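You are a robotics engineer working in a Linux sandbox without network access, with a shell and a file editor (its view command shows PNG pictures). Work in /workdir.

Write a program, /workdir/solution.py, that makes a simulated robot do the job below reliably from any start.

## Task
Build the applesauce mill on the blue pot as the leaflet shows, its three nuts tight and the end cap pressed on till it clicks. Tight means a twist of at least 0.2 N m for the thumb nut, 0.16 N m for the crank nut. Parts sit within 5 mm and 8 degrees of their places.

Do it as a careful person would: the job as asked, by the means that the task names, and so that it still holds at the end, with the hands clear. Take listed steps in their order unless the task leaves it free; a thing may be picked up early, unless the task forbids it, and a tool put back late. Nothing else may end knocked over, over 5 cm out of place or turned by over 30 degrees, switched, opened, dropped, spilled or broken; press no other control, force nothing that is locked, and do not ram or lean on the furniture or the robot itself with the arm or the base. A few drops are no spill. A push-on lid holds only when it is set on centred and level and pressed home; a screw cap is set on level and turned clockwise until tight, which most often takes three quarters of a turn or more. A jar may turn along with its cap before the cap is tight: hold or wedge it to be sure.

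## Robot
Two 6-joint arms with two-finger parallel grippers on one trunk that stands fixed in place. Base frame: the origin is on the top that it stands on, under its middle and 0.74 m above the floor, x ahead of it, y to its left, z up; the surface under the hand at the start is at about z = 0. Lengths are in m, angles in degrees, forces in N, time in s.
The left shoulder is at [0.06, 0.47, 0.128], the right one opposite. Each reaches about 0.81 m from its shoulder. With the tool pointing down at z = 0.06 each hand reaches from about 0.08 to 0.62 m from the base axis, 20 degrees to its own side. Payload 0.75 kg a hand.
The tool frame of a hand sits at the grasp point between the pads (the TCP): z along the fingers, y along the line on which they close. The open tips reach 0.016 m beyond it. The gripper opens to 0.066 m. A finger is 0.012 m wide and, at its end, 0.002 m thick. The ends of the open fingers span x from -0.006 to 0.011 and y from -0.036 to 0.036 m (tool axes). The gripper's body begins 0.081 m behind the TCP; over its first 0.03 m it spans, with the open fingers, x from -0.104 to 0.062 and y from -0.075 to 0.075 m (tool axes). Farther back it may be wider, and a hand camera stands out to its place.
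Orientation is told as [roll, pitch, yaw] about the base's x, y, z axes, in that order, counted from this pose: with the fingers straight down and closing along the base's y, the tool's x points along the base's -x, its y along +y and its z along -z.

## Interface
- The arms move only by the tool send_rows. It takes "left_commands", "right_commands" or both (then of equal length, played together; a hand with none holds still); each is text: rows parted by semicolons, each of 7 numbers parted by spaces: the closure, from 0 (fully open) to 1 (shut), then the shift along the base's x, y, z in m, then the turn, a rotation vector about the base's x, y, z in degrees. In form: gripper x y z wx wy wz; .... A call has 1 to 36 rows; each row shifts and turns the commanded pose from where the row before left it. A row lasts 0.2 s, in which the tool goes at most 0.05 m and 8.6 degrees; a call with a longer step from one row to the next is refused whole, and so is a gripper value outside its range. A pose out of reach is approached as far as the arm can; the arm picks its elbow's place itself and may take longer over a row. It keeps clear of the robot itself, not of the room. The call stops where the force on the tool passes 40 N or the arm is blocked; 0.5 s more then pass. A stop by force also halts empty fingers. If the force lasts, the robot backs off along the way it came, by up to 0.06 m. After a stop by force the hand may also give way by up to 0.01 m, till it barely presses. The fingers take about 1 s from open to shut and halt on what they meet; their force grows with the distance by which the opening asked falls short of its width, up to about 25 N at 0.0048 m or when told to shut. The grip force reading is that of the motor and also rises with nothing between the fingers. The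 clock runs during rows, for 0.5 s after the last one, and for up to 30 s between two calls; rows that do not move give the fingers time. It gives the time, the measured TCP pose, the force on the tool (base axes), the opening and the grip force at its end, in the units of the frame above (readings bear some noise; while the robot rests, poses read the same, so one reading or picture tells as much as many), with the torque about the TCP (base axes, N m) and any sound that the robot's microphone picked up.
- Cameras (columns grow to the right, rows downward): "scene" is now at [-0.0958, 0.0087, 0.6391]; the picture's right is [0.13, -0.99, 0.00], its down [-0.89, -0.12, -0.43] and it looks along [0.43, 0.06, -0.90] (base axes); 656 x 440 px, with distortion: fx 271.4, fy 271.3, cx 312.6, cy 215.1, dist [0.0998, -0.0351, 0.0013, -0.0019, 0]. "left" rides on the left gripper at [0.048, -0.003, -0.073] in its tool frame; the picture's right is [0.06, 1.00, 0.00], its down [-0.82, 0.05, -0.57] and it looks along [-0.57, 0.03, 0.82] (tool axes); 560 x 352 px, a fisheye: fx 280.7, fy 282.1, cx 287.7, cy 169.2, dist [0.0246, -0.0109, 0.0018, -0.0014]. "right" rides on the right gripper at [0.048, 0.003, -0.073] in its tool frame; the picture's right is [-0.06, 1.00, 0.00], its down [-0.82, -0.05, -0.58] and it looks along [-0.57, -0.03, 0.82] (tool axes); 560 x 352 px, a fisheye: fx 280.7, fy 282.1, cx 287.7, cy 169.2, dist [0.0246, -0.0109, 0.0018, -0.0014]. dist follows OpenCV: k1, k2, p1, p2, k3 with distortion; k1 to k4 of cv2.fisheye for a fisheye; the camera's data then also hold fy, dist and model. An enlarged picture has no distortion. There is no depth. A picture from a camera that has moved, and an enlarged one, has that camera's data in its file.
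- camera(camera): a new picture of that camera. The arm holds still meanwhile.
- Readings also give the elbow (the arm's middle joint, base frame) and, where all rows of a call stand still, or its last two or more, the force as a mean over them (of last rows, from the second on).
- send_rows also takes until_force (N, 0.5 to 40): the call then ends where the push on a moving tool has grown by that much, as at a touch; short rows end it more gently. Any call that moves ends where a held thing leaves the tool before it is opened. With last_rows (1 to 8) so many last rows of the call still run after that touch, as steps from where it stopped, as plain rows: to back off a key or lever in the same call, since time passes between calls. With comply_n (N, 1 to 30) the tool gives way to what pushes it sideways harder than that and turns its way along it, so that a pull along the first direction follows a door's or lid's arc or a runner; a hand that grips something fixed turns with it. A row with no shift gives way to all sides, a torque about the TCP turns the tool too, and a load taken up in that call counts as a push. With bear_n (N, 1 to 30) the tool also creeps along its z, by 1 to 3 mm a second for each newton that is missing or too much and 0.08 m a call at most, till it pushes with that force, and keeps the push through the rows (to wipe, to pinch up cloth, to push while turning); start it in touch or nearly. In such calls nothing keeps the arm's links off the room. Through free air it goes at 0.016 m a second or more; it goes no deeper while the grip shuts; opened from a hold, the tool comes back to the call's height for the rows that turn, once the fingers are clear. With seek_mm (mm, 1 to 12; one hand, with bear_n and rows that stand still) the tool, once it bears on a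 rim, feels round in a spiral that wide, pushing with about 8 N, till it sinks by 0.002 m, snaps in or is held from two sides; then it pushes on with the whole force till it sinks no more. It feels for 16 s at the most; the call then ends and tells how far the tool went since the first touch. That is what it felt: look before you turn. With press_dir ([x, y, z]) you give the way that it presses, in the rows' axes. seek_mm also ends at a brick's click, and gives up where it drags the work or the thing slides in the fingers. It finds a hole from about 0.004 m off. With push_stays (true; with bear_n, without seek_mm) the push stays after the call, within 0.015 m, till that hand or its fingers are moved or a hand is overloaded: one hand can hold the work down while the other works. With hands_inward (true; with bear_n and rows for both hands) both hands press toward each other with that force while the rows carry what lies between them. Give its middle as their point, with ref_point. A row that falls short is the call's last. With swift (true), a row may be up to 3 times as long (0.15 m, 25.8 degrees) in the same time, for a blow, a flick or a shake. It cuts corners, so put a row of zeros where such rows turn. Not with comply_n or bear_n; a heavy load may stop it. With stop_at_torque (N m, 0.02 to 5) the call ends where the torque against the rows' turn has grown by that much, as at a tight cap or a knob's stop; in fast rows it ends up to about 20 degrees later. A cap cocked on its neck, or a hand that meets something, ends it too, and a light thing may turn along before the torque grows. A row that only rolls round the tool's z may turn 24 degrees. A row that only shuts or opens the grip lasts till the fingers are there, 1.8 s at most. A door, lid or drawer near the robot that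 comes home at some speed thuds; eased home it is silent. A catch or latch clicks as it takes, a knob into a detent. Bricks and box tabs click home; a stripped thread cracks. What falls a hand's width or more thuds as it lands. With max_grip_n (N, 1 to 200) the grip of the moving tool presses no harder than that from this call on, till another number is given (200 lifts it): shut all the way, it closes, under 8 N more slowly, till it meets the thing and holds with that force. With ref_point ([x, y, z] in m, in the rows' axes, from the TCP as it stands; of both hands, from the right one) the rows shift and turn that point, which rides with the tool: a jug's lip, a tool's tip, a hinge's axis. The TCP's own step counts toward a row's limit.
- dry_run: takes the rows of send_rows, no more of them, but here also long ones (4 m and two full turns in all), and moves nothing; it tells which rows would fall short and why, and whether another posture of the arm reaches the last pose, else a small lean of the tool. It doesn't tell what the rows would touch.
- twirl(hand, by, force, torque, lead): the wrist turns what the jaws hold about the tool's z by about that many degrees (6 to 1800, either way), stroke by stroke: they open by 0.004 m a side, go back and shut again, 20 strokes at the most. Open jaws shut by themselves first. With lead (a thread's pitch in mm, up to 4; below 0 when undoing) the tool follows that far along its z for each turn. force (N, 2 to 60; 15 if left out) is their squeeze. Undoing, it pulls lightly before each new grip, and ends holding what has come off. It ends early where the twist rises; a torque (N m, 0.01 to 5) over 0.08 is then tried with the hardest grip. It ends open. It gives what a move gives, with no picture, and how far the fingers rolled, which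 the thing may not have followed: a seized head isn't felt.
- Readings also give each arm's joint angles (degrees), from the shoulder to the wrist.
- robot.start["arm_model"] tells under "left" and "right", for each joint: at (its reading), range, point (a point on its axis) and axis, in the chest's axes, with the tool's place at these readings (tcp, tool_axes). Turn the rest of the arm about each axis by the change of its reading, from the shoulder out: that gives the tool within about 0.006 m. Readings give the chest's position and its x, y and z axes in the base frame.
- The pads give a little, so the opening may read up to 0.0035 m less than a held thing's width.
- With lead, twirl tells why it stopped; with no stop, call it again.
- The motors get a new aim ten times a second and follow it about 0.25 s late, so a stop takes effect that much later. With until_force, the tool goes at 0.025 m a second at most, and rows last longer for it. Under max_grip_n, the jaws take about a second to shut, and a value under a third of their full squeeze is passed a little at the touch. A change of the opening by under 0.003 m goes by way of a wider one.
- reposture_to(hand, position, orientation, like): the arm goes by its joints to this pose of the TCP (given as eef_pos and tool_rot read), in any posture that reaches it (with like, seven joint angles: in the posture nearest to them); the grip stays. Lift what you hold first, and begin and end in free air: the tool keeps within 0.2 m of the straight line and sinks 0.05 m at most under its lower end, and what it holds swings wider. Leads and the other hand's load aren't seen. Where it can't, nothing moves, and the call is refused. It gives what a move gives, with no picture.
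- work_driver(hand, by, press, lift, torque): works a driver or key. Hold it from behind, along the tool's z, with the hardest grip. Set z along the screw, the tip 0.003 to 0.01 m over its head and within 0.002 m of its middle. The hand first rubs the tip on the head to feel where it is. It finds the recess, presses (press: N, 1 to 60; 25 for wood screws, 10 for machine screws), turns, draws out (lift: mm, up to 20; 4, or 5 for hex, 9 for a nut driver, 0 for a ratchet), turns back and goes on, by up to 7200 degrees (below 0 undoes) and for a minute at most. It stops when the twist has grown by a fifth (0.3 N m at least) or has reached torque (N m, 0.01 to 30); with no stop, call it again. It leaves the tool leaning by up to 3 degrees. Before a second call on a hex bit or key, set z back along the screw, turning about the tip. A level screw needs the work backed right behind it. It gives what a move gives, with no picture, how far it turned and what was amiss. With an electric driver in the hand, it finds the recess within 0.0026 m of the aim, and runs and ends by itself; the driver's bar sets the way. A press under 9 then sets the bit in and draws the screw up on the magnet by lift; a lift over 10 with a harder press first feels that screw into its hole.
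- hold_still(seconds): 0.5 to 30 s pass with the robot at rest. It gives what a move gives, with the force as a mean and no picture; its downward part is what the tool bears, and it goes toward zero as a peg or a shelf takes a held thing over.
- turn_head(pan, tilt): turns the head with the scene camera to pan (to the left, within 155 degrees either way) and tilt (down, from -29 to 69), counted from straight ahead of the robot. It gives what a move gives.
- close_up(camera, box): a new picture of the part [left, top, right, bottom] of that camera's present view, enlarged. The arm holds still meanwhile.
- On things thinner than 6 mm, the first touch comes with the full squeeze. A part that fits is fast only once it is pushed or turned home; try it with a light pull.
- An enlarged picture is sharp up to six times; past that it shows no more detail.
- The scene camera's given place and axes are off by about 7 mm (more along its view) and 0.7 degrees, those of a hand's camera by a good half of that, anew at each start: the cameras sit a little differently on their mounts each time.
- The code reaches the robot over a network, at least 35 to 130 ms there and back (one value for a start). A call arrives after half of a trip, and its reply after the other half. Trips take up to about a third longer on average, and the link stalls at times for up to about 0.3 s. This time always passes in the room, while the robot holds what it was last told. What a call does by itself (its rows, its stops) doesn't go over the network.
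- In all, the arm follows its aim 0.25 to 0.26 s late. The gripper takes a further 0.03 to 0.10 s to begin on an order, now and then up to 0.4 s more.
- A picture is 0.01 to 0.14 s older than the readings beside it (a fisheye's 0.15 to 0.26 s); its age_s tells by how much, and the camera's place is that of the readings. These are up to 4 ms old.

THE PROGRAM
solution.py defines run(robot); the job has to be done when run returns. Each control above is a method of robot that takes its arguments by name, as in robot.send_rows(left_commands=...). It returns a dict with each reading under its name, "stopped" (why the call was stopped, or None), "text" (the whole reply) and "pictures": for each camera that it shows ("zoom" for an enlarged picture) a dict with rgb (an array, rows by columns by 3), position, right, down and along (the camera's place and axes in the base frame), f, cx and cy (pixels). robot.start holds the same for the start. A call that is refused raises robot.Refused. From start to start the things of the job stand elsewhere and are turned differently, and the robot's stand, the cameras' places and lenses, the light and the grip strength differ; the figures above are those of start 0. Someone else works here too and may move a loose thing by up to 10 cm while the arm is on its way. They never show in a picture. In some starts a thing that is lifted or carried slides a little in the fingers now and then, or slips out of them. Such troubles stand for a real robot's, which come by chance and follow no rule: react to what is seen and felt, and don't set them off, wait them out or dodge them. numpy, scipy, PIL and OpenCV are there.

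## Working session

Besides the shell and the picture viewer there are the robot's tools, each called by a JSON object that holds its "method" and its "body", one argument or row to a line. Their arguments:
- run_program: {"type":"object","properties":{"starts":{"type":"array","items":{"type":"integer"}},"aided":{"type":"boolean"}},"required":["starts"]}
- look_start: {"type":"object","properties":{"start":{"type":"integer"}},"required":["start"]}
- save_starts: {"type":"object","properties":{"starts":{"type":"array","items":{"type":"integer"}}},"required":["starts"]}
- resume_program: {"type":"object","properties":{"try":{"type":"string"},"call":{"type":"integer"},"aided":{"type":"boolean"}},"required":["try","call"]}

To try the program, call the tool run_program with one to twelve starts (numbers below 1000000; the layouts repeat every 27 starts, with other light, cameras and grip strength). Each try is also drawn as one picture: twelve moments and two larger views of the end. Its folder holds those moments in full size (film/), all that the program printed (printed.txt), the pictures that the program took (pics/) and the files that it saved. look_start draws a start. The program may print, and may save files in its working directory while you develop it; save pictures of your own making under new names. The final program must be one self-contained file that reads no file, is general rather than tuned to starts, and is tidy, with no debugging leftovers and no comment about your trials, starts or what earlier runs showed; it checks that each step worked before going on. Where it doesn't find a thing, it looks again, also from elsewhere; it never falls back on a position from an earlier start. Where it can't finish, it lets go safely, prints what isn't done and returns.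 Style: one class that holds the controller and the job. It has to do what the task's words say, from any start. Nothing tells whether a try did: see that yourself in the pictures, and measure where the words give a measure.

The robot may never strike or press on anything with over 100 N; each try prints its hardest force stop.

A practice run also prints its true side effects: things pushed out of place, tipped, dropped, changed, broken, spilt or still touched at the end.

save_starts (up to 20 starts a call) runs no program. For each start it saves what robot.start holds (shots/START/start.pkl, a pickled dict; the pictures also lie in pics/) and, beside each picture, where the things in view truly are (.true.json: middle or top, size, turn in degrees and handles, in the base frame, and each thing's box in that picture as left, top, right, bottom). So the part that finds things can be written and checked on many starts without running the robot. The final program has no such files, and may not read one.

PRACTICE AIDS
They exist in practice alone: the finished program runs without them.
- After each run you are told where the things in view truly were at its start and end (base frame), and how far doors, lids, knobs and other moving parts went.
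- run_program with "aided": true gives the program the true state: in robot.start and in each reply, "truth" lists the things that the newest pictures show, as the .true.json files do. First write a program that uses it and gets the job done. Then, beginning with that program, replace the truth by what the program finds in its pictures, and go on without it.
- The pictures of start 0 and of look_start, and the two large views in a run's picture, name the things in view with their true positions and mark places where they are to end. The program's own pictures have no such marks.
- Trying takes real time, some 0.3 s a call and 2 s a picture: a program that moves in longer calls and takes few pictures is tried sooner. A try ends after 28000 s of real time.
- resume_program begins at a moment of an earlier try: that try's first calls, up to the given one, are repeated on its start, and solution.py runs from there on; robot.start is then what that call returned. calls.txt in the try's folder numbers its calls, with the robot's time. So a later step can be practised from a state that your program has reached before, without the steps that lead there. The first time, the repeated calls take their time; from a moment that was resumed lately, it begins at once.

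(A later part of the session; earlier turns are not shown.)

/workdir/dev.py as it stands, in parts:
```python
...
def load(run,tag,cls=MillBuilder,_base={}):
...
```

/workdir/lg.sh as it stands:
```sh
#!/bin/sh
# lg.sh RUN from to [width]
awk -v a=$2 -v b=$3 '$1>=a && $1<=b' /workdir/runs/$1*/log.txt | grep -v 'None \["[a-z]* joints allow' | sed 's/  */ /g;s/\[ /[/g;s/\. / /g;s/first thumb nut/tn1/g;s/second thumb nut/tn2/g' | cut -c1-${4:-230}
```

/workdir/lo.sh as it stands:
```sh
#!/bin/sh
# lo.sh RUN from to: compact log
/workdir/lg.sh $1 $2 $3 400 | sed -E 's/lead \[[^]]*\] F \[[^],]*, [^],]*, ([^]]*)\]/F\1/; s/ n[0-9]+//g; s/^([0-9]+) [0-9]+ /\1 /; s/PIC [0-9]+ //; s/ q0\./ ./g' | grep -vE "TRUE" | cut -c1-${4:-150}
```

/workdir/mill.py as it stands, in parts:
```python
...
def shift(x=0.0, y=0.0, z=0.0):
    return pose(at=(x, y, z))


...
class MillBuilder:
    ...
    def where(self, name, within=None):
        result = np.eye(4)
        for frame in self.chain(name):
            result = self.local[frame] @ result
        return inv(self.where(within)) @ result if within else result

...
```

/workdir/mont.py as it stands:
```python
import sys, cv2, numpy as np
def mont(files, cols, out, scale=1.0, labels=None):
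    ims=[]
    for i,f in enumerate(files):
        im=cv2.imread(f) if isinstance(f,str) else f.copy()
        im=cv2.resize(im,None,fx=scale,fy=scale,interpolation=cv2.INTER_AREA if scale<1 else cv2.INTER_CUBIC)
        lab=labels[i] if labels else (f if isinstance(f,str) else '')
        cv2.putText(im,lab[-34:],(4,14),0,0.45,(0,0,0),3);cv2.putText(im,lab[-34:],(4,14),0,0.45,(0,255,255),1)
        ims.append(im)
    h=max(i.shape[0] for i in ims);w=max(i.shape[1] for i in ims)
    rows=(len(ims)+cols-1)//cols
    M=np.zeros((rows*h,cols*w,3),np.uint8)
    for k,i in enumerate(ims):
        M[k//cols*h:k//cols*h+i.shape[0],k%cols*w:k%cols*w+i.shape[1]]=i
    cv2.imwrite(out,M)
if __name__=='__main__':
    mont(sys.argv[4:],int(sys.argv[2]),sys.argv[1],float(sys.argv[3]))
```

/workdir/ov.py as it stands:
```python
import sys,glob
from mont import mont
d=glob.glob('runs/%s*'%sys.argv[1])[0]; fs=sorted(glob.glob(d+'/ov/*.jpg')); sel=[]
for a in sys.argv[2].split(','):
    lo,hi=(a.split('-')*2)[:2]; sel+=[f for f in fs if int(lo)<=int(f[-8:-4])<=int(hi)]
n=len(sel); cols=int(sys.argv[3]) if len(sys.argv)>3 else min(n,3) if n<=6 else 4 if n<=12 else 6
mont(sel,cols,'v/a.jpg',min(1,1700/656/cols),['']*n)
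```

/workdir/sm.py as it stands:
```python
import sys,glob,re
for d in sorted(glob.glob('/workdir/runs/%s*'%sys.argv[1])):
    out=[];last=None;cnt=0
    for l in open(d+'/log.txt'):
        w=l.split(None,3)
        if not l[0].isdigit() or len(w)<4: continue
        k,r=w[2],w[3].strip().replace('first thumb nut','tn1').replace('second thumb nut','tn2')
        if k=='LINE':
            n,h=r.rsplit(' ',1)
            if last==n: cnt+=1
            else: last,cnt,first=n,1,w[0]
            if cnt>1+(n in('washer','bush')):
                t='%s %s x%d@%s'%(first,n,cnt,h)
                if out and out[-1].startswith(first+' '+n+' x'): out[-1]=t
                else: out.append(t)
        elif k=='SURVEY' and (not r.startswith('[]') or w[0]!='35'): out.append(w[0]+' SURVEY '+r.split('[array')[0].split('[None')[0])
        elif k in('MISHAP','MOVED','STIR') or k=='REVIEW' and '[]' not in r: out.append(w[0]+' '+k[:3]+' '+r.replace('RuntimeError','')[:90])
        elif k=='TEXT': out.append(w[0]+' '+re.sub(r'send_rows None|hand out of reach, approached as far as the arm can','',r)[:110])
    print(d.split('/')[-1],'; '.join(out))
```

```bash
cd /workdir && python3 ov.py 033_start197 159,161,167,184 2; cat src/50_search.py
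```

```text
    # ---- Finding things on the table ----

    def miscolour(self, picture, name, T, careful=True):
        """A penalty for how unlike its own colour a thing would look at pose T in the camera's frame."""
        camera, points = picture['camera'], moved(T, self.skins[name][::len(self.skins[name]) // 200 + 1])
        if careful:
            points = points[self.in_sight(moved(self.where(camera), points), camera, but=[name])]
        pixels = self.project(picture, points)
        x, y = pixels[self.inside(picture, pixels)].astype(int).T
        if len(x) < 10:
            return 1
        if 'level' not in picture:
            picture['level'] = np.log(np.median(picture['rgb'][::8, ::8], (0, 1)) + 8).mean()
        red, green, blue = np.log(np.median(picture['rgb'][y, x], 0) + 8)
        usual, leeway = next(colour for names, colour in self.COLOURS.items() if name in names)
        tint = np.array([(red + green + blue) / 3 - picture['level'], red - green, blue - green])
        return 0.04 * max(0, norm((tint - usual) / leeway) ** 2 - 1)

    def table_view(self, picture, offset=(0, 0, 0)):
        """The homography from a place on the table to the pixel of the point that lies at an offset from it."""
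        lens = np.array([(picture['f'], 0, picture['cx']), (0, picture['f'], picture['cy']), (0, 0, 1)])
        return lens @ (inv(self.where(picture['camera'])) @ shift(*offset))[:3, [0, 1, 3]]

    def scan(self, picture, name):
        """Tries the model at all places on the table that an enlarged picture shows; gives the best, with scores."""
        camera, maps = self.where(picture['camera']), self.edge_maps(picture, 2)
        size = maps.shape[2] // 3, maps.shape[1] // 3
        onto_table = inv(self.table_view(picture)) @ np.diag([3, 3, 1])

        def place(x, y):
            point = onto_table @ (x, y, 1)
            return shift(*point[:2] / point[2])

        scores, stances = [], self.stances(name)
        for stance in stances:
            T = inv(camera) @ place(size[0] / 2, size[1] / 2) @ stance
            eye = inv(T)[:3, 3]
            points, tangents, lifted = self.outline(self.SHAPES[name], eye, np.ptp(self.skins[name], axis=0).max() / 14)
            seen = np.flatnonzero(~self.hidden(self.SHAPES[name], lifted, eye))
            seen = seen[::len(seen) // 70 + 1]
            bins = self.traced(picture, T, points[seen], tangents[seen])[2]
            scores.append(sum(cv2.warpPerspective(maps[b], self.table_view(picture, point) @ onto_table, size, borderValue=0.1,
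                                                  flags=cv2.INTER_NEAREST | cv2.WARP_INVERSE_MAP)
                              for b, point in zip(bins, moved(stance, points[seen]))) / len(seen))
        best, which = np.max(scores, 0), np.argmax(scores, 0)
        peaks = np.argwhere((best == cv2.dilate(best, np.ones((7, 7)))) & (best > 0.15))
        poses = [(best[y, x], place(x, y) @ stances[which[y, x]]) for y, x in sorted(peaks, key=lambda p: -best[tuple(p)])[:40]]
        return [(score - self.miscolour(picture, name, inv(camera) @ T, False), T) for score, T in poses]

    def stances(self, name):
        """The poses in which a thing may stand with its middle over the origin."""
        turns = {'pot': range(0, 180, 12), 'bowl': range(0, 180, 9), 'paddle': range(0, 180, 12), 'bar': range(0, 180, 5),
                 'crank': range(0, 360, 10), 'holder': range(0, 90, 10)}.get(name, [0])
        return [spin(turn) @ shift(-0.03 * (name == 'crank')) for turn in turns]

    def vacant(self, name, T):
        """Whether a thing could stand at this pose, on the table and clear of all that is known."""
        points = moved(T, self.skins[name][::5])
        low = [moved(self.where(other), self.skins[other]) for other in self.things() if other != name]
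        low = np.vstack([np.zeros((1, 3)), *[p[p[:, 2] < 0.03] for p in low]])
        on_table = (np.clip(points[:, :2], *self.TABLE) == points[:, :2]).all(1).mean() > 0.1
        return on_table and (KDTree(low).query(points, distance_upper_bound=0.004)[0] < 1).mean() < 0.15

    def forget(self, name):
        for other in [other for other in self.things() if name in self.chain(other)]:
            del self.local[other]

    def best_turn(self, picture, name, T):
        """The turn about its own axis with which a thing at pose T in the camera's frame matches the picture best."""
        def score(turn):
            pixels, _, bins, _ = self.traced(picture, T @ turn, *self.visible_outline(picture, name, T @ turn))
            x, y = np.round(pixels).astype(int).T
            return (self.edge_maps(picture, 2)[bins, y, x] - 0.2).sum()

        return max((spin(a) for a in range(0, 180, 3)), key=score)

    def claim(self, camera, name, guess):
        """Looks closely at a guess. If the thing is there, it is known from now on."""
        turn = {'leaflet': 1.5, 'other leaflet': 1.5}.get(name, 7 if len(self.stances(name)) > 1 else 0)
        self.add_frame(name, None, guess, spread((4, 4, 0.2), (0.3, 0.3, turn)))
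        picture = self.take(camera, self.around(name, 0.025))
        found = picture and self.fit(picture, name, self.where(name, camera), self.doubt(name, camera))
        if found and name in ('pot', 'bowl', 'paddle'):
            self.local[name] = guess @ self.best_turn(picture, name, found['pose'])
            found = self.fit(picture, name, self.where(name, camera), self.doubt(name, camera))
        if found and name == 'crank':
            turn = pose((0, 0, 180), (0.06, 0, 0))
            other = self.fit(picture, name, self.where(name, camera) @ turn, self.doubt(name, camera))
            if other and other['quality'] > found['quality']:
                found, self.local[name] = other, guess @ turn
        if not (found and found['quality'] - self.miscolour(picture, name, found['pose']) > 0.5
                and self.vacant(name, self.where(camera) @ found['pose'])):
            self.forget(name)
            return False
        self.loosen(name, spread((30, 30, 0), 0) + spread(3, 1) * ('leaflet' in name))
        self.learn(name, camera, found['information'], found['pull'])
        if name == 'holder' and 'spindle' not in self.local:
            self.add_frame('spindle', name, shift(z=0.005), spread((0.4, 0.4, 0.2), (0.7, 0.7, 5)))
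        return True

    def search(self, pictures, names):
        """Finds those of the things that are not known yet and that the pictures show."""
        camera = pictures[0]['camera']
        for name in [name for name in self.SOUGHT if name in names and name not in self.local]:
            guesses = [guess for picture in pictures for guess in self.scan(picture, name) if guess[0] > 0.24]
            tried = []
            for _, T in sorted(guesses, key=lambda g: (sum(norm(g[1][:2, 3] - p) < 0.015 for p in self.misses), -g[0])):
                if len(tried) == 3 + self.setbacks:
                    break
                points = moved(T, self.skins[name][::len(self.skins[name]) // 60 + 1])
                if (all(norm(points.mean(0) - middle) > 0.012 for middle in tried)
                        and self.in_sight(points, camera).mean() > 0.25 and self.vacant(name, T)):
                    tried.append(points.mean(0))
                    if self.claim(camera, name, T):
                        break

    def table_tiles(self):
        corners = itertools.product(((-0.02, 0.33), (0.27, 0.75)), ((0.17, 0.62), (-0.19, 0.24), (-0.56, -0.12)))
        return [self.take('scene camera', list(itertools.product(x, y, [0]))) for x, y in corners]

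    def chart_clutter(self, tiles):
        """Sharp edges on the table that no known thing explains are other people's things, of unknown height."""
        cell = np.array([(0, self.CELL, self.MAP_CORNER[0]), (self.CELL, 0, self.MAP_CORNER[1]), (0, 0, 1)])
        edges = np.zeros(self.MAP, np.float32)
        for tile in tiles:
            tint = np.log(tile['smooth'] + 25)
            steps = norm(cv2.morphologyEx(tint, cv2.MORPH_GRADIENT, np.ones((4, 4))), axis=2)
            edges = np.maximum(edges, cv2.warpPerspective(cv2.dilate(steps, np.ones((3, 3))), self.table_view(tile) @ cell,
                                                          self.MAP[::-1], flags=cv2.WARP_INVERSE_MAP))
        places = np.indices(self.MAP).reshape(2, -1).T * self.CELL + self.MAP_CORNER
        clutter = (edges > 0.3).ravel()
        for offset in 0.011 * np.array([(0, 0), (1, 1), (1, -1), (-1, 1), (-1, -1), (1, 0), (-1, 0), (0, 1), (0, -1)]):
            clutter[clutter] = self.in_sight(np.pad(places[clutter] + offset, ((0, 0), (0, 1))), 'scene camera')
        clutter = cv2.morphologyEx(clutter.reshape(self.MAP).astype(np.float32), cv2.MORPH_CLOSE, np.ones((9, 9)))
        self.unknown = 0.065 * cv2.dilate(cv2.medianBlur(clutter, 5), np.ones((5, 5)))
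        # Behind the hindmost thing there may be a wall, and the robot keeps its arms well off its mast.
        self.unknown[np.flatnonzero((self.relief()[0] >= 0).any(1))[-1]:] = 0.4
        self.unknown[(norm(places - (-0.02, 0), axis=1) < 0.07).reshape(self.MAP)] = 0.3

    def viewpoint(self, places, hope):
        """The hand and the pose from which most of the hopeful places can be seen, and which of them those are."""
        relief, views = self.relief(), []
        for place in self.random.choice(places, 150, p=hope / hope.sum()):
            hand, tilt = self.HANDS[self.random.integers(2)], self.random.uniform(-10, 25)
            tool = self.tool_at(place, bearing(place - self.shoulder[hand]) + self.random.uniform(-100, 100), tilt)
            tool = tool @ shift(0.03, 0, -self.random.uniform(0.15, 0.28))
            strain = self.strain(hand, tool, self.WIDEST, 0, relief)
            if strain < 12:
                camera = tool @ self.local[hand + ' camera']
                x, y, z = moved(inv(camera), places).T
                seen = (abs(x) < 0.7 * z) & (-0.6 * z < y) & (y < -0.05 * z)
                seen[seen] = self.in_sight(places[seen], None, self.HANDS, camera[:3, 3])
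                views.append((hope @ seen / (1 + strain / 30), hand, tool, seen))
        if not views:
            raise Mishap('no hand can look at the table')
        return max(views, key=lambda view: view[0])[1:]

    def hunt(self, names, looks):
        """Looks for missing things with the hands' cameras, first where the scene camera can't see or a thing was last."""
        (x0, y0), (x1, y1) = self.TABLE
        places = np.mgrid[x0 + 0.03:x1 - 0.02:0.015, y0 + 0.05:y1 - 0.02:0.015, 0.003:0.004].reshape(3, -1).T
        places = places[self.relief()[1][self.cells(places)] < 0]
        hope = np.where(self.in_sight(places, 'scene camera'), 0.03, 1)
        for name in set(names) & set(self.origin):
            hope[norm((places - self.origin[name][:3, 3])[:, :2], axis=1) < 0.13] *= 40
        for _ in range(looks):
            if all(name in self.local for name in names):
                break
            hand, tool, seen = self.viewpoint(places, hope)
            hope[seen] *= 0.02
            self.use(hand)
            self.open_to(hand, self.WIDEST)
            self.travel(hand, tool)
            camera = self.where(hand + ' camera')
            self.search([self.take(hand + ' camera', moved(camera, [(x - 0.36, -0.65, 1), (x + 0.36, 0.1, 1)]))
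                         for x in (-0.5, 0, 0.5)], names)

    def lose(self, name):
        """Notes that a thing is not where it was believed to be."""
        name = 'holder' if self.parent[name] == 'holder' else name
        self.origin[name] = self.where(name)
        self.misses.append(self.origin[name][:2, 3])
        self.forget(name)

    def review(self):
        """Looks whether the things on the table still stand where they were, and finds those that were moved."""
        tiles, camera = self.table_tiles(), 'scene camera'
        loose = [name for name in self.SOUGHT[2:] if name in self.local and not self.parent[name]]
        for name in [name for name in loose if name != 'pot' or self.mill() == ['pot']]:
            fits = [self.fit(tile, name, self.where(name, camera), self.doubt(name, camera)) for tile in tiles]
            if max((fit['quality'] for fit in fits if fit), default=1) < 0.45:
                before = dict(self.local), self.cov.copy()
                self.forget(name)
                self.search(tiles, [name])
                if name not in self.local:
                    self.local, self.cov = before

    def locate(self, name):
        """Finds a missing thing: near where it was last, anywhere on the table, or at last from close by."""
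        if name == 'spindle':
            self.forget('holder')
        name = 'holder' if name == 'spindle' else name
        self.park_both()
        if name in self.origin:
            corners = np.array(list(itertools.product((-0.13, 0.13), (-0.13, 0.13), [0])))
            picture = self.take('scene camera', corners + self.origin[name][:3, 3] * (1, 1, 0))
            if picture:
                self.search([picture], [name])
        if name not in self.local:
            self.search(self.table_tiles(), [name])
        self.hunt([name], 12)
        if name not in self.local:
            raise Mishap(f'the {name} is nowhere to be seen')

    def survey(self):
        """Gets the arms out of the way and finds all that is on the table."""
        for hand in self.HANDS:
            self.reset_aim(hand)
            self.learn_mount(hand)
            self.park(hand)
        self.note(self.robot.turn_head(pan=0, tilt=57))
        self.add_frame('scene camera', None, self.given_pose(self.take('scene camera')), spread((6, 6, 10), 0.7))
        self.search([self.take('scene camera', [(0.7, 2, 0.6), (0, -2, 0)])], self.SOUGHT[:2])
        tiles = self.table_tiles()
        self.search(tiles, self.SOUGHT[2:])
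        self.hunt(self.SOUGHT[2:], 8)
        self.chart_clutter(tiles)
```

View /workdir/v/a.jpg

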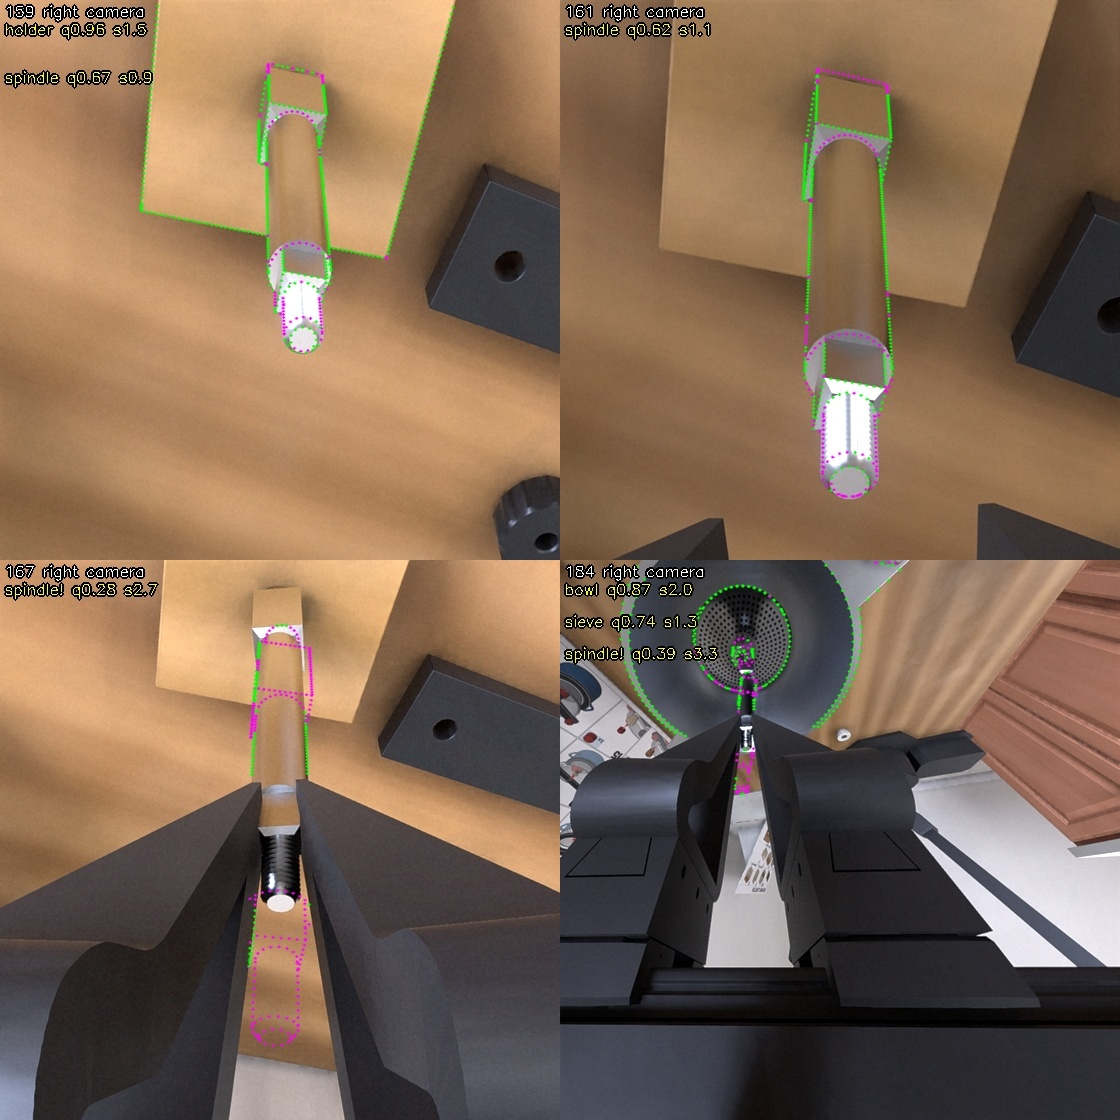

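```bash
cd /workdir && ./lo.sh 033_start201 795 850 130; python3 sm.py 033_start201 | cut -c200-900;  python3 sm.py 033_start206| cut -c200-1200; python3 sm.py 033_start196| cut -c200-1200
```

```text
796 mv l 4 err [-0.6 1.1 -3.3] F-7.6 op 0.0249
797 left bush .71 s0.7
797 HELD bush [1.38 0.12 -2.34 0.02 -0.4 0 ] 0.0249
797 SAVE held bush wall 1185
800 mv l 42 err [-0.6 0.7 0.5] F-3.9 op 0.0249 off [-0.8 22 69.4 0.3 -0.1 -0.1]
801 left bar .86 s0.9; bowl .86 s2.0; spindle .62 s0.8; tn2 .87 s1.7; bush .85 s1.1
801 off [-1.16 22.71 69.59 -0.16 -0.13 1.12]
802 mv l 3 err [0.2 -0.5 -2.3] F4.2 op 0.0249 off [-8.1 8.4 52.4 0 0.5 0.2]
803 scene bar .85 s0.9; bowl .90 s0.6; paddle .67 s1.9; spindle .67 s2.6; tn1 .69 s1.2; bush .89 s0.4
803 off [-7.76 8.34 51.35 0.3 0.58 -1.6 ]
804 left bar .81 s1.1; bowl .84 s1.3; paddle .69 s3.8; spindle .55 s0.4; tn1 .79 s1.2; bush .87 s0.3
804 off [-7.75 8.33 51.16 0.07 0.58 -1.11]
804 LINE bush 39
805 mv l 2 err [-0.5 0.7 1.7] F-4.5 op 0.0249 off [-0.8 0 50.7 0.2 -0.2 -0.2]
806 mv l 1 err [0.5 -0.2 -0.5] F4.4 op 0.0249 off [0.5 0.4 45.5 0 -0.2 0.2]
807 mv l 1 err [0.1 0.7 -0.1] F4.2 op 0.0249 off [-0.5 0.3 43.9 -0.4 0.1 0.2]
808 mv l 1 err [0.6 0.1 -0.6] F4.0 op 0.0249 off [0.2 0.6 41.9 0 0.1 0.2]
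809 mv l 1 err [0.5 0.2 -2.6] F2.7 op 0.0249 off [0.1 0.5 38.9 0 0.1 -0 ]
810 mv l 2 err [-0.8 -0.7 -2.3] F3.7 op 0.0249 off [0.1 -1.1 31.6 -0.1 0.1 0 ]
811 mv l 2 err [-0.2 -0.1 -0.6] F2.8 op 0.0249 off [-0.1 -0.2 24 0 0.1 0.1]
812 mv l 2 err [0.6 -0.2 1.1] F3.2 op 0.0249 off [0.6 0.4 16.1 0 -0.1 0.3]
813 mv l 2 err [0.3 0.4 -0.2] F2.7 op 0.0249 off [-0.1 0.5 9.8 0 -0.1 0.4]
814 left bar .90 s0.4; bowl .89 s0.9; paddle .86 s0.3; spindle .72 s0.8; bush .86 s0.1
814 off [0.15 0.09 10.53 0.53 -0.27 0.43]
814 LINE bush 10
815 mv l 2 err [-0.5 -0.9 -2.8] F-5.7 op 0.0249 off [0.4 -0.9 17.2 0.1 0.2 -0.1]
816 mv l 1 err [0 -0.4 0.6] F2.1 op 0.0249 off [0.3 -0.2 17.6 0.1 0.1 -0.1]
817 mv l 1 err [-0.3 0.1 -1.5] F2.5 op 0.0249 off [-0.3 -0.2 13.5 -0.1 0.1 0.1]
818 mv l 2 err [-0.3 0.7 1.5] F3.1 op 0.0249 off [-0.7 0.1 10 -0.2 -0.2 0.2]
819 mv l 2 err [-0.6 -0.1 1.5] F4.1 op 0.0249 off [-0.1 -0.5 4.6 -0.1 -0.5 -0.1]
820 mv l 2 err [-0.6 -0.1 7.2] F17.7 op 0.0249 off [0.1 -0.6 4.3 -0.2 -0.8 -0.1]
821 mv l 12 err [-1.3 0.1 3.7] F1.8 op 0.0249 off [0.1 -0.7 4.6 -0.1 -0.6 -0.3]
822 mv l 12 err [-1.6 0.4 3.7] F1.8 op 0.0249 off [0.2 -0.6 4.6 -0.3 -0.7 -0.1]
823 mv l 12 err [-2 0.2 3.7] F0.9 op 0.0249 off [0.6 -0.8 4.6 -0.1 -0.3 -0 ]
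824 mv l 12 err [-2.3 0.2 3.8] F1.9 op 0.0249 off [0.9 -0.7 4.6 -0.1 -0.2 -0.2]
824 STIR False
825 left bar .92 s0.4; bowl .80 s0.8; paddle .84 s0.6; spindle .62 s0.9; bush .87 s1.3
825 off [1.07 -0.94 4.43 0.46 0.35 -0.22]
826 mv l 2 err [0.4 0.2 -2.6] F-3.5 op 0.0249 off [1 -0.4 9.8 0.5 0.6 -0 ]
826 LINE bush 4.4
827 mv l 1 err [-1.2 0.6 -1.9] F1.5 op 0.0249 off [-1.2 -0.6 12.5 -0 0 0 ]
828 mv l 1 err [0.4 -0.7 1.5] F3.0 op 0.0249 off [1 -0 13 -0.1 -0.6 -0.1]
829 mv l 1 err [-0.2 1.1 0.9] F3.1 op 0.0249 off [-1 0.5 10.3 0.2 -0.2 -0 ]
830 mv l 1 err [-0.1 1 1.7] F2.6 op 0.0249 off [-0.8 0.5 9.6 0.1 -0.1 -0 ]
831 mv l 1 err [-0 0.7 2.7] F10.2 op 0.0249 off [-0.5 0.3 9.6 -0.2 -0.1 -0 ]
832 mv l 1 err [0.2 -0.4 -1.7] F11.0 op 0.0249 off [0.4 -0.1 4.7 -0.3 0.2 0 ]
833 mv l 2 err [0.1 -0.3 4.7] F17.5 op 0.0249 off [0.5 -0.1 4.5 -0.2 -0.4 0.1]
834 mv l 2 err [0 -0.2 6.9] F22.7 op 0.0249 off [0.5 -0.1 4.5 -0.1 -0.9 0.1]
835 mv l 12 err [-0.6 -0.2 3.7] F6.8 op 0.0249 off [0.8 -0.2 4.6 -0 -0.5 -0.1]
836 mv l 12 err [-0.8 -0.1 3.7] F5.5 op 0.0249 off [0.9 -0.2 4.6 -0 -0.1 0.1]
837 mv l 12 err [-1.2 -0.1 3.7] F6.2 op 0.0249 off [1.3 -0.3 4.7 -0.1 -0.3 -0.1]
838 mv l 12 err [-1.8 0.1 3.7] F8.4 op 0.0249 off [1.4 -0.3 4.7 -0.1 -0.5 0.1]
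838 STIR False
839 left bar .91 s0.2; bowl .90 s0.8; paddle .83 s0.7; spindle .59 s0.6; bush .90 s0.9
839 off [1.19 -0.32 4.31 0.27 -0.13 0.05]
840 mv l 2 err [0.2 -0.1 -5.6] F-4.8 op 0.0249 off [1.2 -0.1 6.7 0.3 0.5 0.4]
840 LINE bush 4.3
841 mv l 1 err [0.7 -0.7 -6.4] F-4.1 op 0.0249 off [0.8 0.2 7.8 0 0.6 0.3]
842 mv l 1 err [-0 -0 -1.6] F1.7 op 0.0249 off [-0.1 -0 9.7 0 0.2 -0.2]
843 mv l 1 err [-0 -0 0.1] F2.8 op 0.0249 off [0 -0 9.4 0 0 -0.2]
844 mv l 2 err [-0 -0 0.5] F4.4 op 0.0249 off [0 -0 4.9 0 -0.1 -0.1]
845 mv l 2 err [-0 0.2 6.7] F10.0 op 0.0249 off [0.2 0 4.7 -0.2 -1 -0.1]
846 mv l 12 err [-1.1 -0.4 3.4] F-0.2 op 0.0249 off [0.6 -0.8 4.7 -0 -0.3 0 ]
847 mv l 12 err [-1.5 -0.2 3.4] F-0.2 op 0.0249 off [0.7 -0.8 4.7 -0.2 -0.5 0 ]
848 mv l 12 err [-1.7 0.2 3.5] F0.0 op 0.0249 off [0.7 -0.4 4.8 -0 -0.5 0.1]
849 mv l 12 err [-2.8 -0 3.4] F0.5 op 0.0249 off [1 -1.2 4.7 0.1 -0.5 -0 ]
849 STIR False
850 left bar .91 s0.2; bowl .88 s0.9; paddle .82 s0.5; spindle .59 s0.3; bush .90 s0.5
850 off [1.07 -0.88 4.61 0.21 -0.33 -0.26]
@4.9; 898 STI True; 804 bush x9@4.8; 915 STI False; 804 bush x10@5.0; 929 STI True; 804 bush x11@4.9; 946 STI False; 804 bush x12@5.2; 955 STI True; 804 bush x13@5.1; 967 STI True; 804 bush x14@5.1; 981 STI False; 804 bush x15@5.4; 993 STI False; 804 bush x16@5.5; 1008 STI True; 804 bush x17@5.2; 1022 STI False; 1024 MIS ('the bush does not go onto its seat'); 804 bush x19@10; 1404  ['heard: snap']
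; 770 STI True; 675 bush x9@6.2; 784 STI False; 675 bush x10@10.4; 797 STI False; 675 bush x11@10.7; 808 STI False; 675 bush x12@10.4; 818 STI True; 675 bush x13@6.6; 834 STI False; 675 bush x14@6.5; 843 STI True; 675 bush x15@6.5; 858 STI True; 675 bush x16@6.5; 874 STI True; 675 bush x17@7.5; 889 STI True; 893 MIS ('the bush does not go onto its seat'); 675 bush x19@10; 956 STI True; 1266  ['heard: snap']
3 MIS ('the grip is not where it was'); 1080  ['heard: snap']
```

```bash
cd /workdir && ./lo.sh 033_start201 1020 1065 130 | grep -v "scene $"; cat > /tmp/t.py <<'E'
from dev import *
import glob
for r,a,b in(('033_start201',800,1070),('033_start206',665,970)):
  for p in sorted(glob.glob('runs/'+r+'/st/p[01]*.pkl')):
    n=int(p[-8:-4])
    if a<=n<=b:
        m=load(r,n)
        if m.pic['camera'][0]=='s': continue
        S=m.where('spindle','bar')@shift(z=.075); B=m.where('bush','bar'); H=m.where('bush','left')
        print(r[-3:],n,'spindle in bar',(S[:3,3]*1e3).round(1),'tilt',np.degrees(S[:2,2]).round(1),'bush',(B[:3,3]*1e3).round(1),np.degrees(B[:2,2]).round(1),'in hand',(H[:3,3]*1e3).round(1),np.degrees(H[:2,2]).round(1),'bar',(m.local['bar'][:3,3]*1e3).round(1))
E
PYTHONPATH=. python3 /tmp/t.py
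```

```text
1020 mv l 12 err [-1.8 -0.7 3.7] F-0.6 op 0.0249 off [0.9 -1.4 5.6 -0.3 -0.5 -0 ]
1021 mv l 12 err [-2.2 -0.5 3.6] F-1.1 op 0.0249 off [0.9 -1.4 5.5 -0.3 -0.3 -0.1]
1022 mv l 12 err [-2 -0.4 3.9] F-0.7 op 0.0249 off [1.6 -0.7 5.7 0.1 -0.3 0 ]
1022 STIR False
1023 left bar .94 s0.3; bowl .93 s0.8; paddle .83 s0.8; spindle .51 s0.8; bush .83 s0.4
1023 off [1.91 -0.75 5.66 0.2 -0.21 -0.12]
1024 mv l 2 err [-0.1 0.3 -4.5] F-4.6 op 0.0249 off [1.4 -0.7 9.1 0.1 0.2 0 ]
1024 MISHAP RuntimeError('the bush does not go onto its seat')
1024 SAVE mishap 1024 wall 2019
1027 mv l 8 err [-0.7 0.2 -1 ] F-5.9 op 0.0249
1028 mv l 21 err [1.1 0.9 -0.6] F3.5 op 0.0249
1037 REVIEW 4s []
1039 scene bar .89 s0.4; paddle .78 s1.2; spindle .65 s1.1; tn2 .77 s1.0; tn1 .82 s1.4; pot .82 s3.4; bowl .83 s2.3
1041 mv l 37 err [-0.5 0.5 0.8] F4.6 op 0.0249
1042 left bush* .80 s0.7
1043 mv l 5 err [0.3 0.5 -0.7] F3.3 op 0.0249
1044 mv l 2 err [-0.1 -0.7 3.2] F13.4 op 0.0249
1047 mv l 5 err [-0.1 -0.4 -2.2] F-7.7 op 0.0397
1049 mv l 35 err [0.5 -0.4 1 ] F-4.1 op 0.0397
1050 SAVE before bush wall 2060
1052 CLAIM bush [0.1 0.13] True .87 c0.00
1052 scene bush .87 s0.3
1052 PICK bush left tilt 0
1053 mv l 30 err [-0.5 1 1.4] F4.5 op 0.0658
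1054 left bush .91 s0.6
1055 mv l 4 err [-0.1 1.3 -1.1] F4.4 op 0.0397
1056 left bush .80 s0.5
1057 mv l 1 err [-0.3 0.9 -0.5] F4.9 op 0.0397
1058 mv l 2 err [0.4 -0.2 -1.1] F4.4 op 0.0397
1060 mv l 4 err [0.4 -0.1 -3.5] F-6.5 op 0.0249
1061 left bush .77 s0.5
1061 HELD bush [-0.15 0.13 0.11 0.04 0.16 -0.47] 0.0249
1061 SAVE held bush wall 2075
1062 mv l 13 err [0.5 0.5 1.2] F-6.4 op 0.0249 off [0.5 -0 70.2 -0.3 0.2 0.2]
1063 left bar .84 s0.7; bowl .90 s2.2; paddle .66 s2.1; spindle .71 s1.0; tn2 .70 s0.7; tn1 .71 s1.2; bush .81 s1.0
1063 off [1.89 -0.08 69.62 -0.27 0.39 0.94]
1064 mv l 2 err [0.2 1.1 -0.7] F3.1 op 0.0249 off [-9.7 -5 54.4 0.3 -0 0 ]
1065 scene bar .86 s0.7; bowl .79 s0.9; paddle .46 s2.7; spindle .64 s1.9; tn2 .72 s1.1; tn1 .63 s1.5
1065 off [-9.8 -5.12 53.91 0.47 -0.04 0.12]Traceback (most recent call last):
  File "/tmp/t.py", line 1, in <module>
    from dev import *
  File "/workdir/dev.py", line 2, in <module>
    from mill import *
  File "/workdir/mill.py", line 10, in <module>
    import cv2
ModuleNotFoundError: No module named 'cv2'
```

```bash
cd /workdir && cp /tmp/t.py t_tmp.py && python3 t_tmp.py; python3 ov.py 033_start201 814,825,1023 3; cp v/a.jpg v/b.jpg; ./lo.sh 033_start206 685 715 130
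```

```text
201 801 spindle in bar [-0.3  0.4  5. ] tilt [0.9 0.3] bush [-10.7  20.3  70.1] [0.9 0.1] in hand [ 0.   0.1 22.2] [15.2  0. ] bar [ 0.  0. 80.]
201 804 spindle in bar [-0.5  0.8  6.5] tilt [0.6 0.3] bush [-10.8   4.4  53.2] [1.2 0.3] in hand [ 0.1  0.1 22.4] [15.   0.1] bar [-0.4  0.2 79.8]
201 814 spindle in bar [-0.2  0.5  5. ] tilt [0.5 0.1] bush [-0.3  1.5 10.6] [0.3 0. ] in hand [ 0.1  0.1 22.4] [14.9  0. ] bar [ 0.  0. 80.]
201 825 spindle in bar [-0.6  1.2  5. ] tilt [0.1 0.6] bush [ 1.7 -0.4  4.5] [-0.2 -0. ] in hand [ 0.1  0.1 22.4] [14.8  0. ] bar [ 0.  0. 80.]
201 839 spindle in bar [ 0.4 -0.1  5. ] tilt [ 0.7 -0.2] bush [1.7 0.1 4.6] [-0.5 -0.1] in hand [-0.   0.1 22.3] [15.6 -0. ] bar [ 0.  0. 80.]
201 850 spindle in bar [0.3 0.3 5. ] tilt [0.6 0. ] bush [ 1.8 -0.6  5.2] [-0.4 -0.2] in hand [-0.2  0.1 22.2] [16.2 -0. ] bar [ 0.  0. 80.]
201 862 spindle in bar [ 0.5 -0.2  5. ] tilt [ 0.6 -0.3] bush [0.9 0.2 4.9] [-0.4 -0. ] in hand [-0.3  0.1 22.2] [16.5 -0. ] bar [ 0.  0. 80.]
201 875 spindle in bar [0.4 0.3 5. ] tilt [0.5 0. ] bush [1.9 0.3 5. ] [-0.5 -0. ] in hand [-0.3  0.1 22.2] [16.7 -0. ] bar [ 0.  0. 80.]
201 888 spindle in bar [1.  0.1 5. ] tilt [ 0.9 -0. ] bush [ 1.6 -0.3  5.2] [-0.4 -0.3] in hand [-0.2  0.1 22.1] [17.3 -0.1] bar [ 0.  0. 80.]
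201 901 spindle in bar [1.  0.1 5. ] tilt [0.8 0. ] bush [-0.4 -0.1  5. ] [-0.8 -0.1] in hand [-0.3  0.1 22. ] [17.9 -0.1] bar [ 0.  0. 80.]
201 916 spindle in bar [ 0.4 -0.2  5. ] tilt [ 0.7 -0.3] bush [2.6 0.6 5.3] [-0.4 -0.2] in hand [-0.5  0.1 21.8] [18.5 -0.1] bar [ 0.  0. 80.]
201 932 spindle in bar [0.5 0.3 5. ] tilt [0.9 0.1] bush [ 0.6 -0.2  5. ] [-0.6 -0.1] in hand [-0.6  0.1 21.7] [19.1 -0.1] bar [ 0.  0. 80.]
201 947 spindle in bar [0.3 0.2 5. ] tilt [0.8 0.1] bush [2.  0.3 5.6] [-0.3 -0.4] in hand [-0.7  0.1 21.6] [19.5 -0.1] bar [ 0.  0. 80.]
201 958 spindle in bar [ 0.7 -0.3  5. ] tilt [ 1.1 -0.3] bush [0.4 0.1 5.4] [-0.5 -0.2] in hand [-0.9  0.1 21.5] [20.  -0.1] bar [ 0.  0. 80.]
201 970 spindle in bar [0.  0.3 5. ] tilt [0.6 0.1] bush [ 1.5 -0.   5.2] [-0.6 -0.1] in hand [-1.   0.1 21.5] [20.4 -0.1] bar [ 0.  0. 80.]
201 982 spindle in bar [0.4 0.  5. ] tilt [ 0.9 -0.1] bush [2.1 0.5 5.8] [-0.2 -0.2] in hand [-1.1  0.1 21.4] [20.7 -0.1] bar [ 0.  0. 80.]
201 994 spindle in bar [1.2 0.3 5. ] tilt [ 1.4 -0. ] bush [ 2.  -0.2  5.9] [-0.3  0. ] in hand [-1.1  0.1 21.4] [21.  -0.1] bar [ 0.  0. 80.]
201 1011 spindle in bar [1.1 0.5 5. ] tilt [1.3 0. ] bush [ 0.3 -0.9  5.6] [-0.7  0.1] in hand [-1.1  0.1 21.4] [21.2 -0.1] bar [ 0.  0. 80.]
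201 1023 spindle in bar [ 1.  -0.2  5. ] tilt [ 1.2 -0.4] bush [1.8 0.1 5.8] [-0.2 -0.3] in hand [-1.1  0.1 21.3] [21.4 -0.1] bar [ 0.  0. 80.]
201 1042 spindle in bar [-0.6  1.2  5.4] tilt [0.3 0.4] bush [ -80.7 -174.3 -127.1] [-0.2  0.1] in hand [-1.1  0.1 21.2] [21.5 -0.1] bar [-0.4  0.3 79.8]
201 1054 spindle in bar [-0.6  1.2  5.4] tilt [0.3 0.4] bush [ -79.4 -174.5 -152.7] [-0.1  0.2] in hand [  1.2   0.4 103. ] [-0.2 -0.1] bar [-0.4  0.3 79.8]
201 1056 spindle in bar [-0.6  1.2  5.4] tilt [0.3 0.4] bush [ -79.5 -174.  -152.7] [-0.1  0.3] in hand [ 0.3  0.2 43.4] [ 0.3 -0.2] bar [-0.4  0.3 79.8]
201 1061 spindle in bar [-0.6  1.2  5.4] tilt [0.3 0.4] bush [ -79.7 -172.9 -128.5] [0.3 0. ] in hand [ 1.8 -0.4 25.4] [ 0.2 -0.1] bar [-0.4  0.3 79.8]
201 1063 spindle in bar [-0.1  0.8  5. ] tilt [0.4 0.2] bush [-0.5  2.6 70.4] [0.  0.5] in hand [ 1.8  0.1 25.1] [-0.2  0. ] bar [ 0.  0. 80.]
201 1066 spindle in bar [-0.6  0.4  6.6] tilt [0.4 0.2] bush [ 8.6 -5.1 55.7] [0.8 0.5] in hand [ 1.9  0.  25.2] [-0.3  0.2] bar [-0.4  0.4 79.7]
206 670 spindle in bar [0.1 1.  5.7] tilt [-0.1  0.3] bush [ 205.8  -29.8 -128.5] [-0.2 -0.1] in hand [ 1.5  0.3 22.9] [ 0.  -0.1] bar [-0.3 -0.  79.8]
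206 672 spindle in bar [-0.2  1.   5. ] tilt [-0.   0.3] bush [-3.6 10.2 73.4] [0.5 0.4] in hand [ 1.5  0.1 23. ] [0.1 0.1] bar [ 0.  0. 80.]
206 675 spindle in bar [0.8 0.8 6.2] tilt [ 0.3 -0.2] bush [-12.6   5.   54.8] [ 0.3 -0. ] in hand [ 1.4  0.1 23.1] [0.2 0. ] bar [-0.5  0.  79.8]
206 685 spindle in bar [0.2 0.8 5. ] tilt [ 0.1 -0.2] bush [-0.5  0.7 13.1] [ 0.4 -0.2] in hand [ 1.4  0.  23.1] [0.4 0.2] bar [ 0.  0. 80.]
206 698 spindle in bar [-0.5  0.3  5. ] tilt [-0.7 -0.5] bush [0.1 0.  4.1] [0.8 0.5] in hand [ 1.5  0.  23. ] [0.4 0.2] bar [ 0.  0. 80.]
206 714 spindle in bar [-0.1 -0.1  5. ] tilt [-0.5 -0.8] bush [ 1.4 -0.4  4.4] [0.5 0.6] in hand [ 1.5  0.  22.8] [0.5 0.3] bar [ 0.  0. 80.]
206 726 spindle in bar [-0.4 -0.3  5. ] tilt [-0.  -0.7] bush [-0.5 -0.7  5.9] [0.4 0. ] in hand [ 0.9 -0.3 21.6] [4.4 1.8] bar [ 0.  0. 80.]
206 737 spindle in bar [-1.5 -0.4  5. ] tilt [-0.5 -0.7] bush [-0.5  0.3  5.7] [ 0.2 -0. ] in hand [ 0.9 -0.3 21.6] [4.3 1.8] bar [ 0.  0. 80.]
206 749 spindle in bar [-1.5 -0.4  5. ] tilt [-0.5 -0.7] bush [-0.  -0.6  5.7] [0.9 0.5] in hand [ 1.  -0.3 21.6] [4.2 1.8] bar [ 0.  0. 80.]
206 761 spindle in bar [-1.1 -0.3  5. ] tilt [-0.3 -0.8] bush [-0.6 -0.7  5.4] [0.8 0.5] in hand [ 0.9 -0.3 21.5] [4.4 1.9] bar [ 0.  0. 80.]
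206 773 spindle in bar [-1.3 -0.7  5. ] tilt [-0.3 -1.1] bush [-1.1 -1.3  5.9] [1.  0.5] in hand [ 0.8 -0.3 21.3] [4.8 1.7] bar [ 0.  0. 80.]
206 785 spindle in bar [-1.7 -1.   5. ] tilt [-0.8 -1.2] bush [-0.5 -2.1 10.3] [0.5 0.2] in hand [ 1.8  0.1 21. ] [-0.2  0.1] bar [ 0.  0. 80.]
206 798 spindle in bar [ 0.  -3.5  4.9] tilt [ 0.3 -2.8] bush [-1.9  1.3 10.5] [0.3 0. ] in hand [ 1.9  0.1 20.9] [-0.3  0. ] bar [ 0.  0. 80.]
206 809 spindle in bar [ 0.5 -1.4  5. ] tilt [ 0.3 -2.1] bush [-2.7 -0.3 10.8] [-0.3  0.5] in hand [ 1.9  0.1 21. ] [-1.3 -0. ] bar [ 0.  0. 80.]
206 821 spindle in bar [-4.4 -0.3  4.9] tilt [-2.8 -1. ] bush [ 0.5 -0.6  5.8] [1.  0.7] in hand [ 2.1  0.1 21. ] [-2.  -0.1] bar [ 0.  0. 80.]
206 835 spindle in bar [-1.4 -0.9  5. ] tilt [-0.6 -1.4] bush [-0.7 -1.7  6.6] [0.5 0.1] in hand [ 1.8 -0.  20.4] [1.  0.5] bar [ 0.  0. 80.]
206 846 spindle in bar [-1.7 -0.7  5. ] tilt [-0.7 -1.1] bush [-0.6 -1.1  6.6] [0.7 0.5] in hand [ 1.8 -0.  20.4] [1.  0.6] bar [ 0.  0. 80.]
206 861 spindle in bar [-1.9 -0.8  5. ] tilt [-0.9 -1.1] bush [-0.8 -0.6  6.8] [1.1 0.3] in hand [ 1.8 -0.1 20.3] [0.6 0.7] bar [ 0.  0. 80.]
206 877 spindle in bar [-2.  -0.9  5. ] tilt [-0.9 -1. ] bush [-0.3 -1.3  6.5] [0.8 0.5] in hand [ 1.9 -0.1 20.3] [0.4 0.8] bar [ 0.  0. 80.]
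206 892 spindle in bar [-2.  -1.2  4.9] tilt [-1.6 -1.6] bush [ 0.1 -0.8  8.1] [0.7 0.5] in hand [ 3.2 -0.1 19.5] [-5.6  1.1] bar [ 0.  0. 80.]
206 910 spindle in bar [0.6 0.2 5.3] tilt [-0.3 -0.5] bush [  21.8  227.2 -127. ] [-0.2 -0.4] in hand [ 3.2 -0.2 19.5] [-6.   1.3] bar [-0.5  0.2 79.9]
206 921 spindle in bar [0.6 0.2 5.3] tilt [-0.3 -0.5] bush [  17.   231.7 -152.5] [ 0.2 -0.2] in hand [  1.7  -1.2 106.4] [-0.2 -0. ] bar [-0.5  0.2 79.9]
206 923 spindle in bar [0.6 0.2 5.3] tilt [-0.3 -0.5] bush [  17.7  231.  -152.5] [ 0.2 -0.2] in hand [ 3.1  0.3 41.7] [-0.1 -0.3] bar [-0.5  0.2 79.9]
206 930 spindle in bar [0.6 0.2 5.3] tilt [-0.3 -0.5] bush [  17.4  232.1 -127. ] [ 0.3 -0.1] in hand [ 1.7  0.1 23.5] [0.1 0. ] bar [-0.5  0.2 79.9]
206 932 spindle in bar [0.  0.4 5. ] tilt [-0.5 -0.4] bush [-9.2  5.9 70.7] [-0.5 -0.4] in hand [ 1.8  0.2 23.7] [0.4 0. ] bar [ 0.  0. 80.]
206 935 spindle in bar [0.4 1.  5.8] tilt [-0.3 -0.5] bush [-8.   8.6 55.8] [-0.5 -0.8] in hand [ 1.9  0.1 23.7] [0.3 0.1] bar [-0.5  0.1 79.8]
206 944 spindle in bar [-0.1  1.1  5. ] tilt [-0.4 -0.4] bush [ 0.3  1.5 13.6] [-0.2 -0.7] in hand [ 2.   0.1 23.5] [0.3 0.1] bar [ 0.  0. 80.]
206 959 spindle in bar [-0.4  1.5  5. ] tilt [-0.5  0.2] bush [0.7 0.1 3.2] [0.8 0.2] in hand [ 2.1  0.1 23.5] [0.2 0. ] bar [ 0.  0. 80.]
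206 963 spindle in bar [0.4 1.  5. ] tilt [-0.  0.] bush [0.4 1.  0.5] [-0.  0.] in hand [ 2.4 -1.4 66.2] [-1.   0.5] bar [ 0.  0. 80.]
206 968 spindle in bar [0.3 1.1 5. ] tilt [ 0. -0.] bush [0.3 1.1 0.5] [ 0. -0.] in hand [138.5  82.7 -59.9] [-0.2 -0.1] bar [ 0.  0. 80.]
206 970 spindle in bar [0.3 1.1 5. ] tilt [0. 0.] bush [0.3 1.1 0.5] [0. 0.] in hand [ 149.9   74.8 -122. ] [ 0.1 -0.5] bar [ 0.  0. 80.]
685 left bar .93 s0.8; bowl .92 s2.8; paddle .82 s0.9; spindle .46 s1.6; bush .83 s0.5
685 off [-0.78 0.89 13.35 -0.88 -0.19 0.88]
685 LINE bush 10
686 mv l 1 err [-0.8 -1.2 2.2] F-6.8 op 0.025 off [-0.6 -1.4 22.2 -0.3 -0.3 0.3]
687 mv l 1 err [-0.8 -0.2 0.4] F1.7 op 0.025 off [-0.8 -0.3 17.4 -0 -0.1 -0.2]
688 mv l 1 err [-0.3 1 -1.6] F4.6 op 0.025 off [-0.4 1 13.4 0.2 0 -0.1]
689 mv l 1 err [-0.4 0.9 -0.2] F-3.5 op 0.025 off [-0.6 0.8 13.3 -0 0.3 0 ]
690 mv l 1 err [0.5 0.3 0.9] F-2.1 op 0.025 off [0.5 0.3 13.4 -0.2 -0 0 ]
691 mv l 2 err [-0.4 -0.8 2.1] F15.4 op 0.025 off [-0.3 -0.9 10.5 -0.3 -0.2 0 ]
692 mv l 2 err [-0.3 -0.9 6.8] F18.1 op 0.025 off [0 -1.2 10.2 -0.7 -0.5 0 ]
693 mv l 12 err [-0.9 -0.6 3.5] F3.3 op 0.025 off [0 -1.3 10.2 -0.7 -0.3 -0.1]
694 mv l 12 err [-0.4 -0.5 3.6] F-1.9 op 0.025 off [0.9 -1.3 10.3 -0.5 -0.2 -0.3]
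695 mv l 12 err [-0.7 0.7 0.2] F-2.7 op 0.0248 off [1 -0.3 6.9 -0.1 -0.2 0 ]
695 STIR True
696 mv l 2 err [0.2 -0.1 2.1] F14.9 op 0.0248 off [0.2 -0.1 4 -0.1 0 0 ]
697 mv l 2 err [-0 0 7.] F17.5 op 0.0248 off [0.2 -0.2 4 -0.5 -0.4 0 ]
698 left bar .92 s0.5; bowl .90 s1.5; paddle .84 s0.9; spindle .49 s0.7; bush .86 s0.9
698 off [-0.11 0.68 4.13 -0.94 -0.45 -0.1 ]
699 mv l 2 err [0.5 0.5 -0.6] F-6.8 op 0.0248 off [0.5 1.2 11.6 -0.9 -0.5 -0 ]
699 LINE bush 4.1
700 mv l 1 err [-0 0.1 0.7] F-6.2 op 0.0248 off [0 -0.1 14.8 -0.3 -0 -0 ]
701 mv l 1 err [-0.8 -0.6 0.4] F4.4 op 0.0248 off [-0.7 -0.6 11.6 0.1 -0.1 -0.1]
702 mv l 1 err [-1 -0.5 1.7] F2.9 op 0.0248 off [-1 -0.5 10.9 0 0 -0.1]
703 mv l 1 err [0.1 -0.7 2.9] F16.3 op 0.0248 off [0.3 -0.9 10.5 -0.6 -0.1 -0 ]
704 mv l 1 err [0.1 -0.6 3.9] F15.2 op 0.0248 off [0.3 -0.8 10.5 -0.7 -0.2 -0.1]
705 mv l 1 err [0 -0.3 3.6] F21.3 op 0.025 off [0.2 -0.5 9.7 -0.6 -0.4 -0.1]
706 mv l 2 err [0.1 -0.2 4.6] F24.6 op 0.025 off [0.3 -0.3 9.3 -0.5 -0.4 -0 ]
707 mv l 2 err [0.1 -0.1 6.7] F23.6 op 0.025 off [0.3 -0.2 9 -0.5 -0.4 -0.1]
708 mv l 12 err [-0.5 0.4 3.4] F13.9 op 0.025 off [0.4 -0.1 8.9 -0.4 -0.5 0 ]
709 mv l 12 err [-0.7 0.7 3.4] F13.2 op 0.025 off [0.5 0 8.9 -0.1 -0.2 -0.1]
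710 mv l 12 err [-1.4 1.3 3.6] F12.3 op 0.025 off [0.4 0.2 9 -0.3 -0.3 0 ]
711 mv l 12 err [-1.7 2.7 -1.2] F7.6 op 0.025 off [0.4 1.7 4.3 0.6 0.2 -0.1]
711 STIR True
712 mv l 2 err [0.3 1.6 5 ] F17.2 op 0.025 off [0.4 1.6 4.3 -0.2 -0.4 0 ]
713 mv l 2 err [0.3 1.7 6.9] F17.5 op 0.025 off [0.4 1.6 4.2 -0.5 -0.5 0 ]
714 left bar .90 s0.6; bowl .86 s1.5; paddle .84 s1.9; spindle .48 s0.5; bush* .83 s0.9
714 off [0.03 -0.44 5.19 -4.46 -1.24 0.03]
715 mv l 2 err [0.3 -0 -7.7] F-1.0 op 0.025 off [0.2 -0.2 5.5 -3.7 -0.8 0 ]
715 LINE bush 5.2
```

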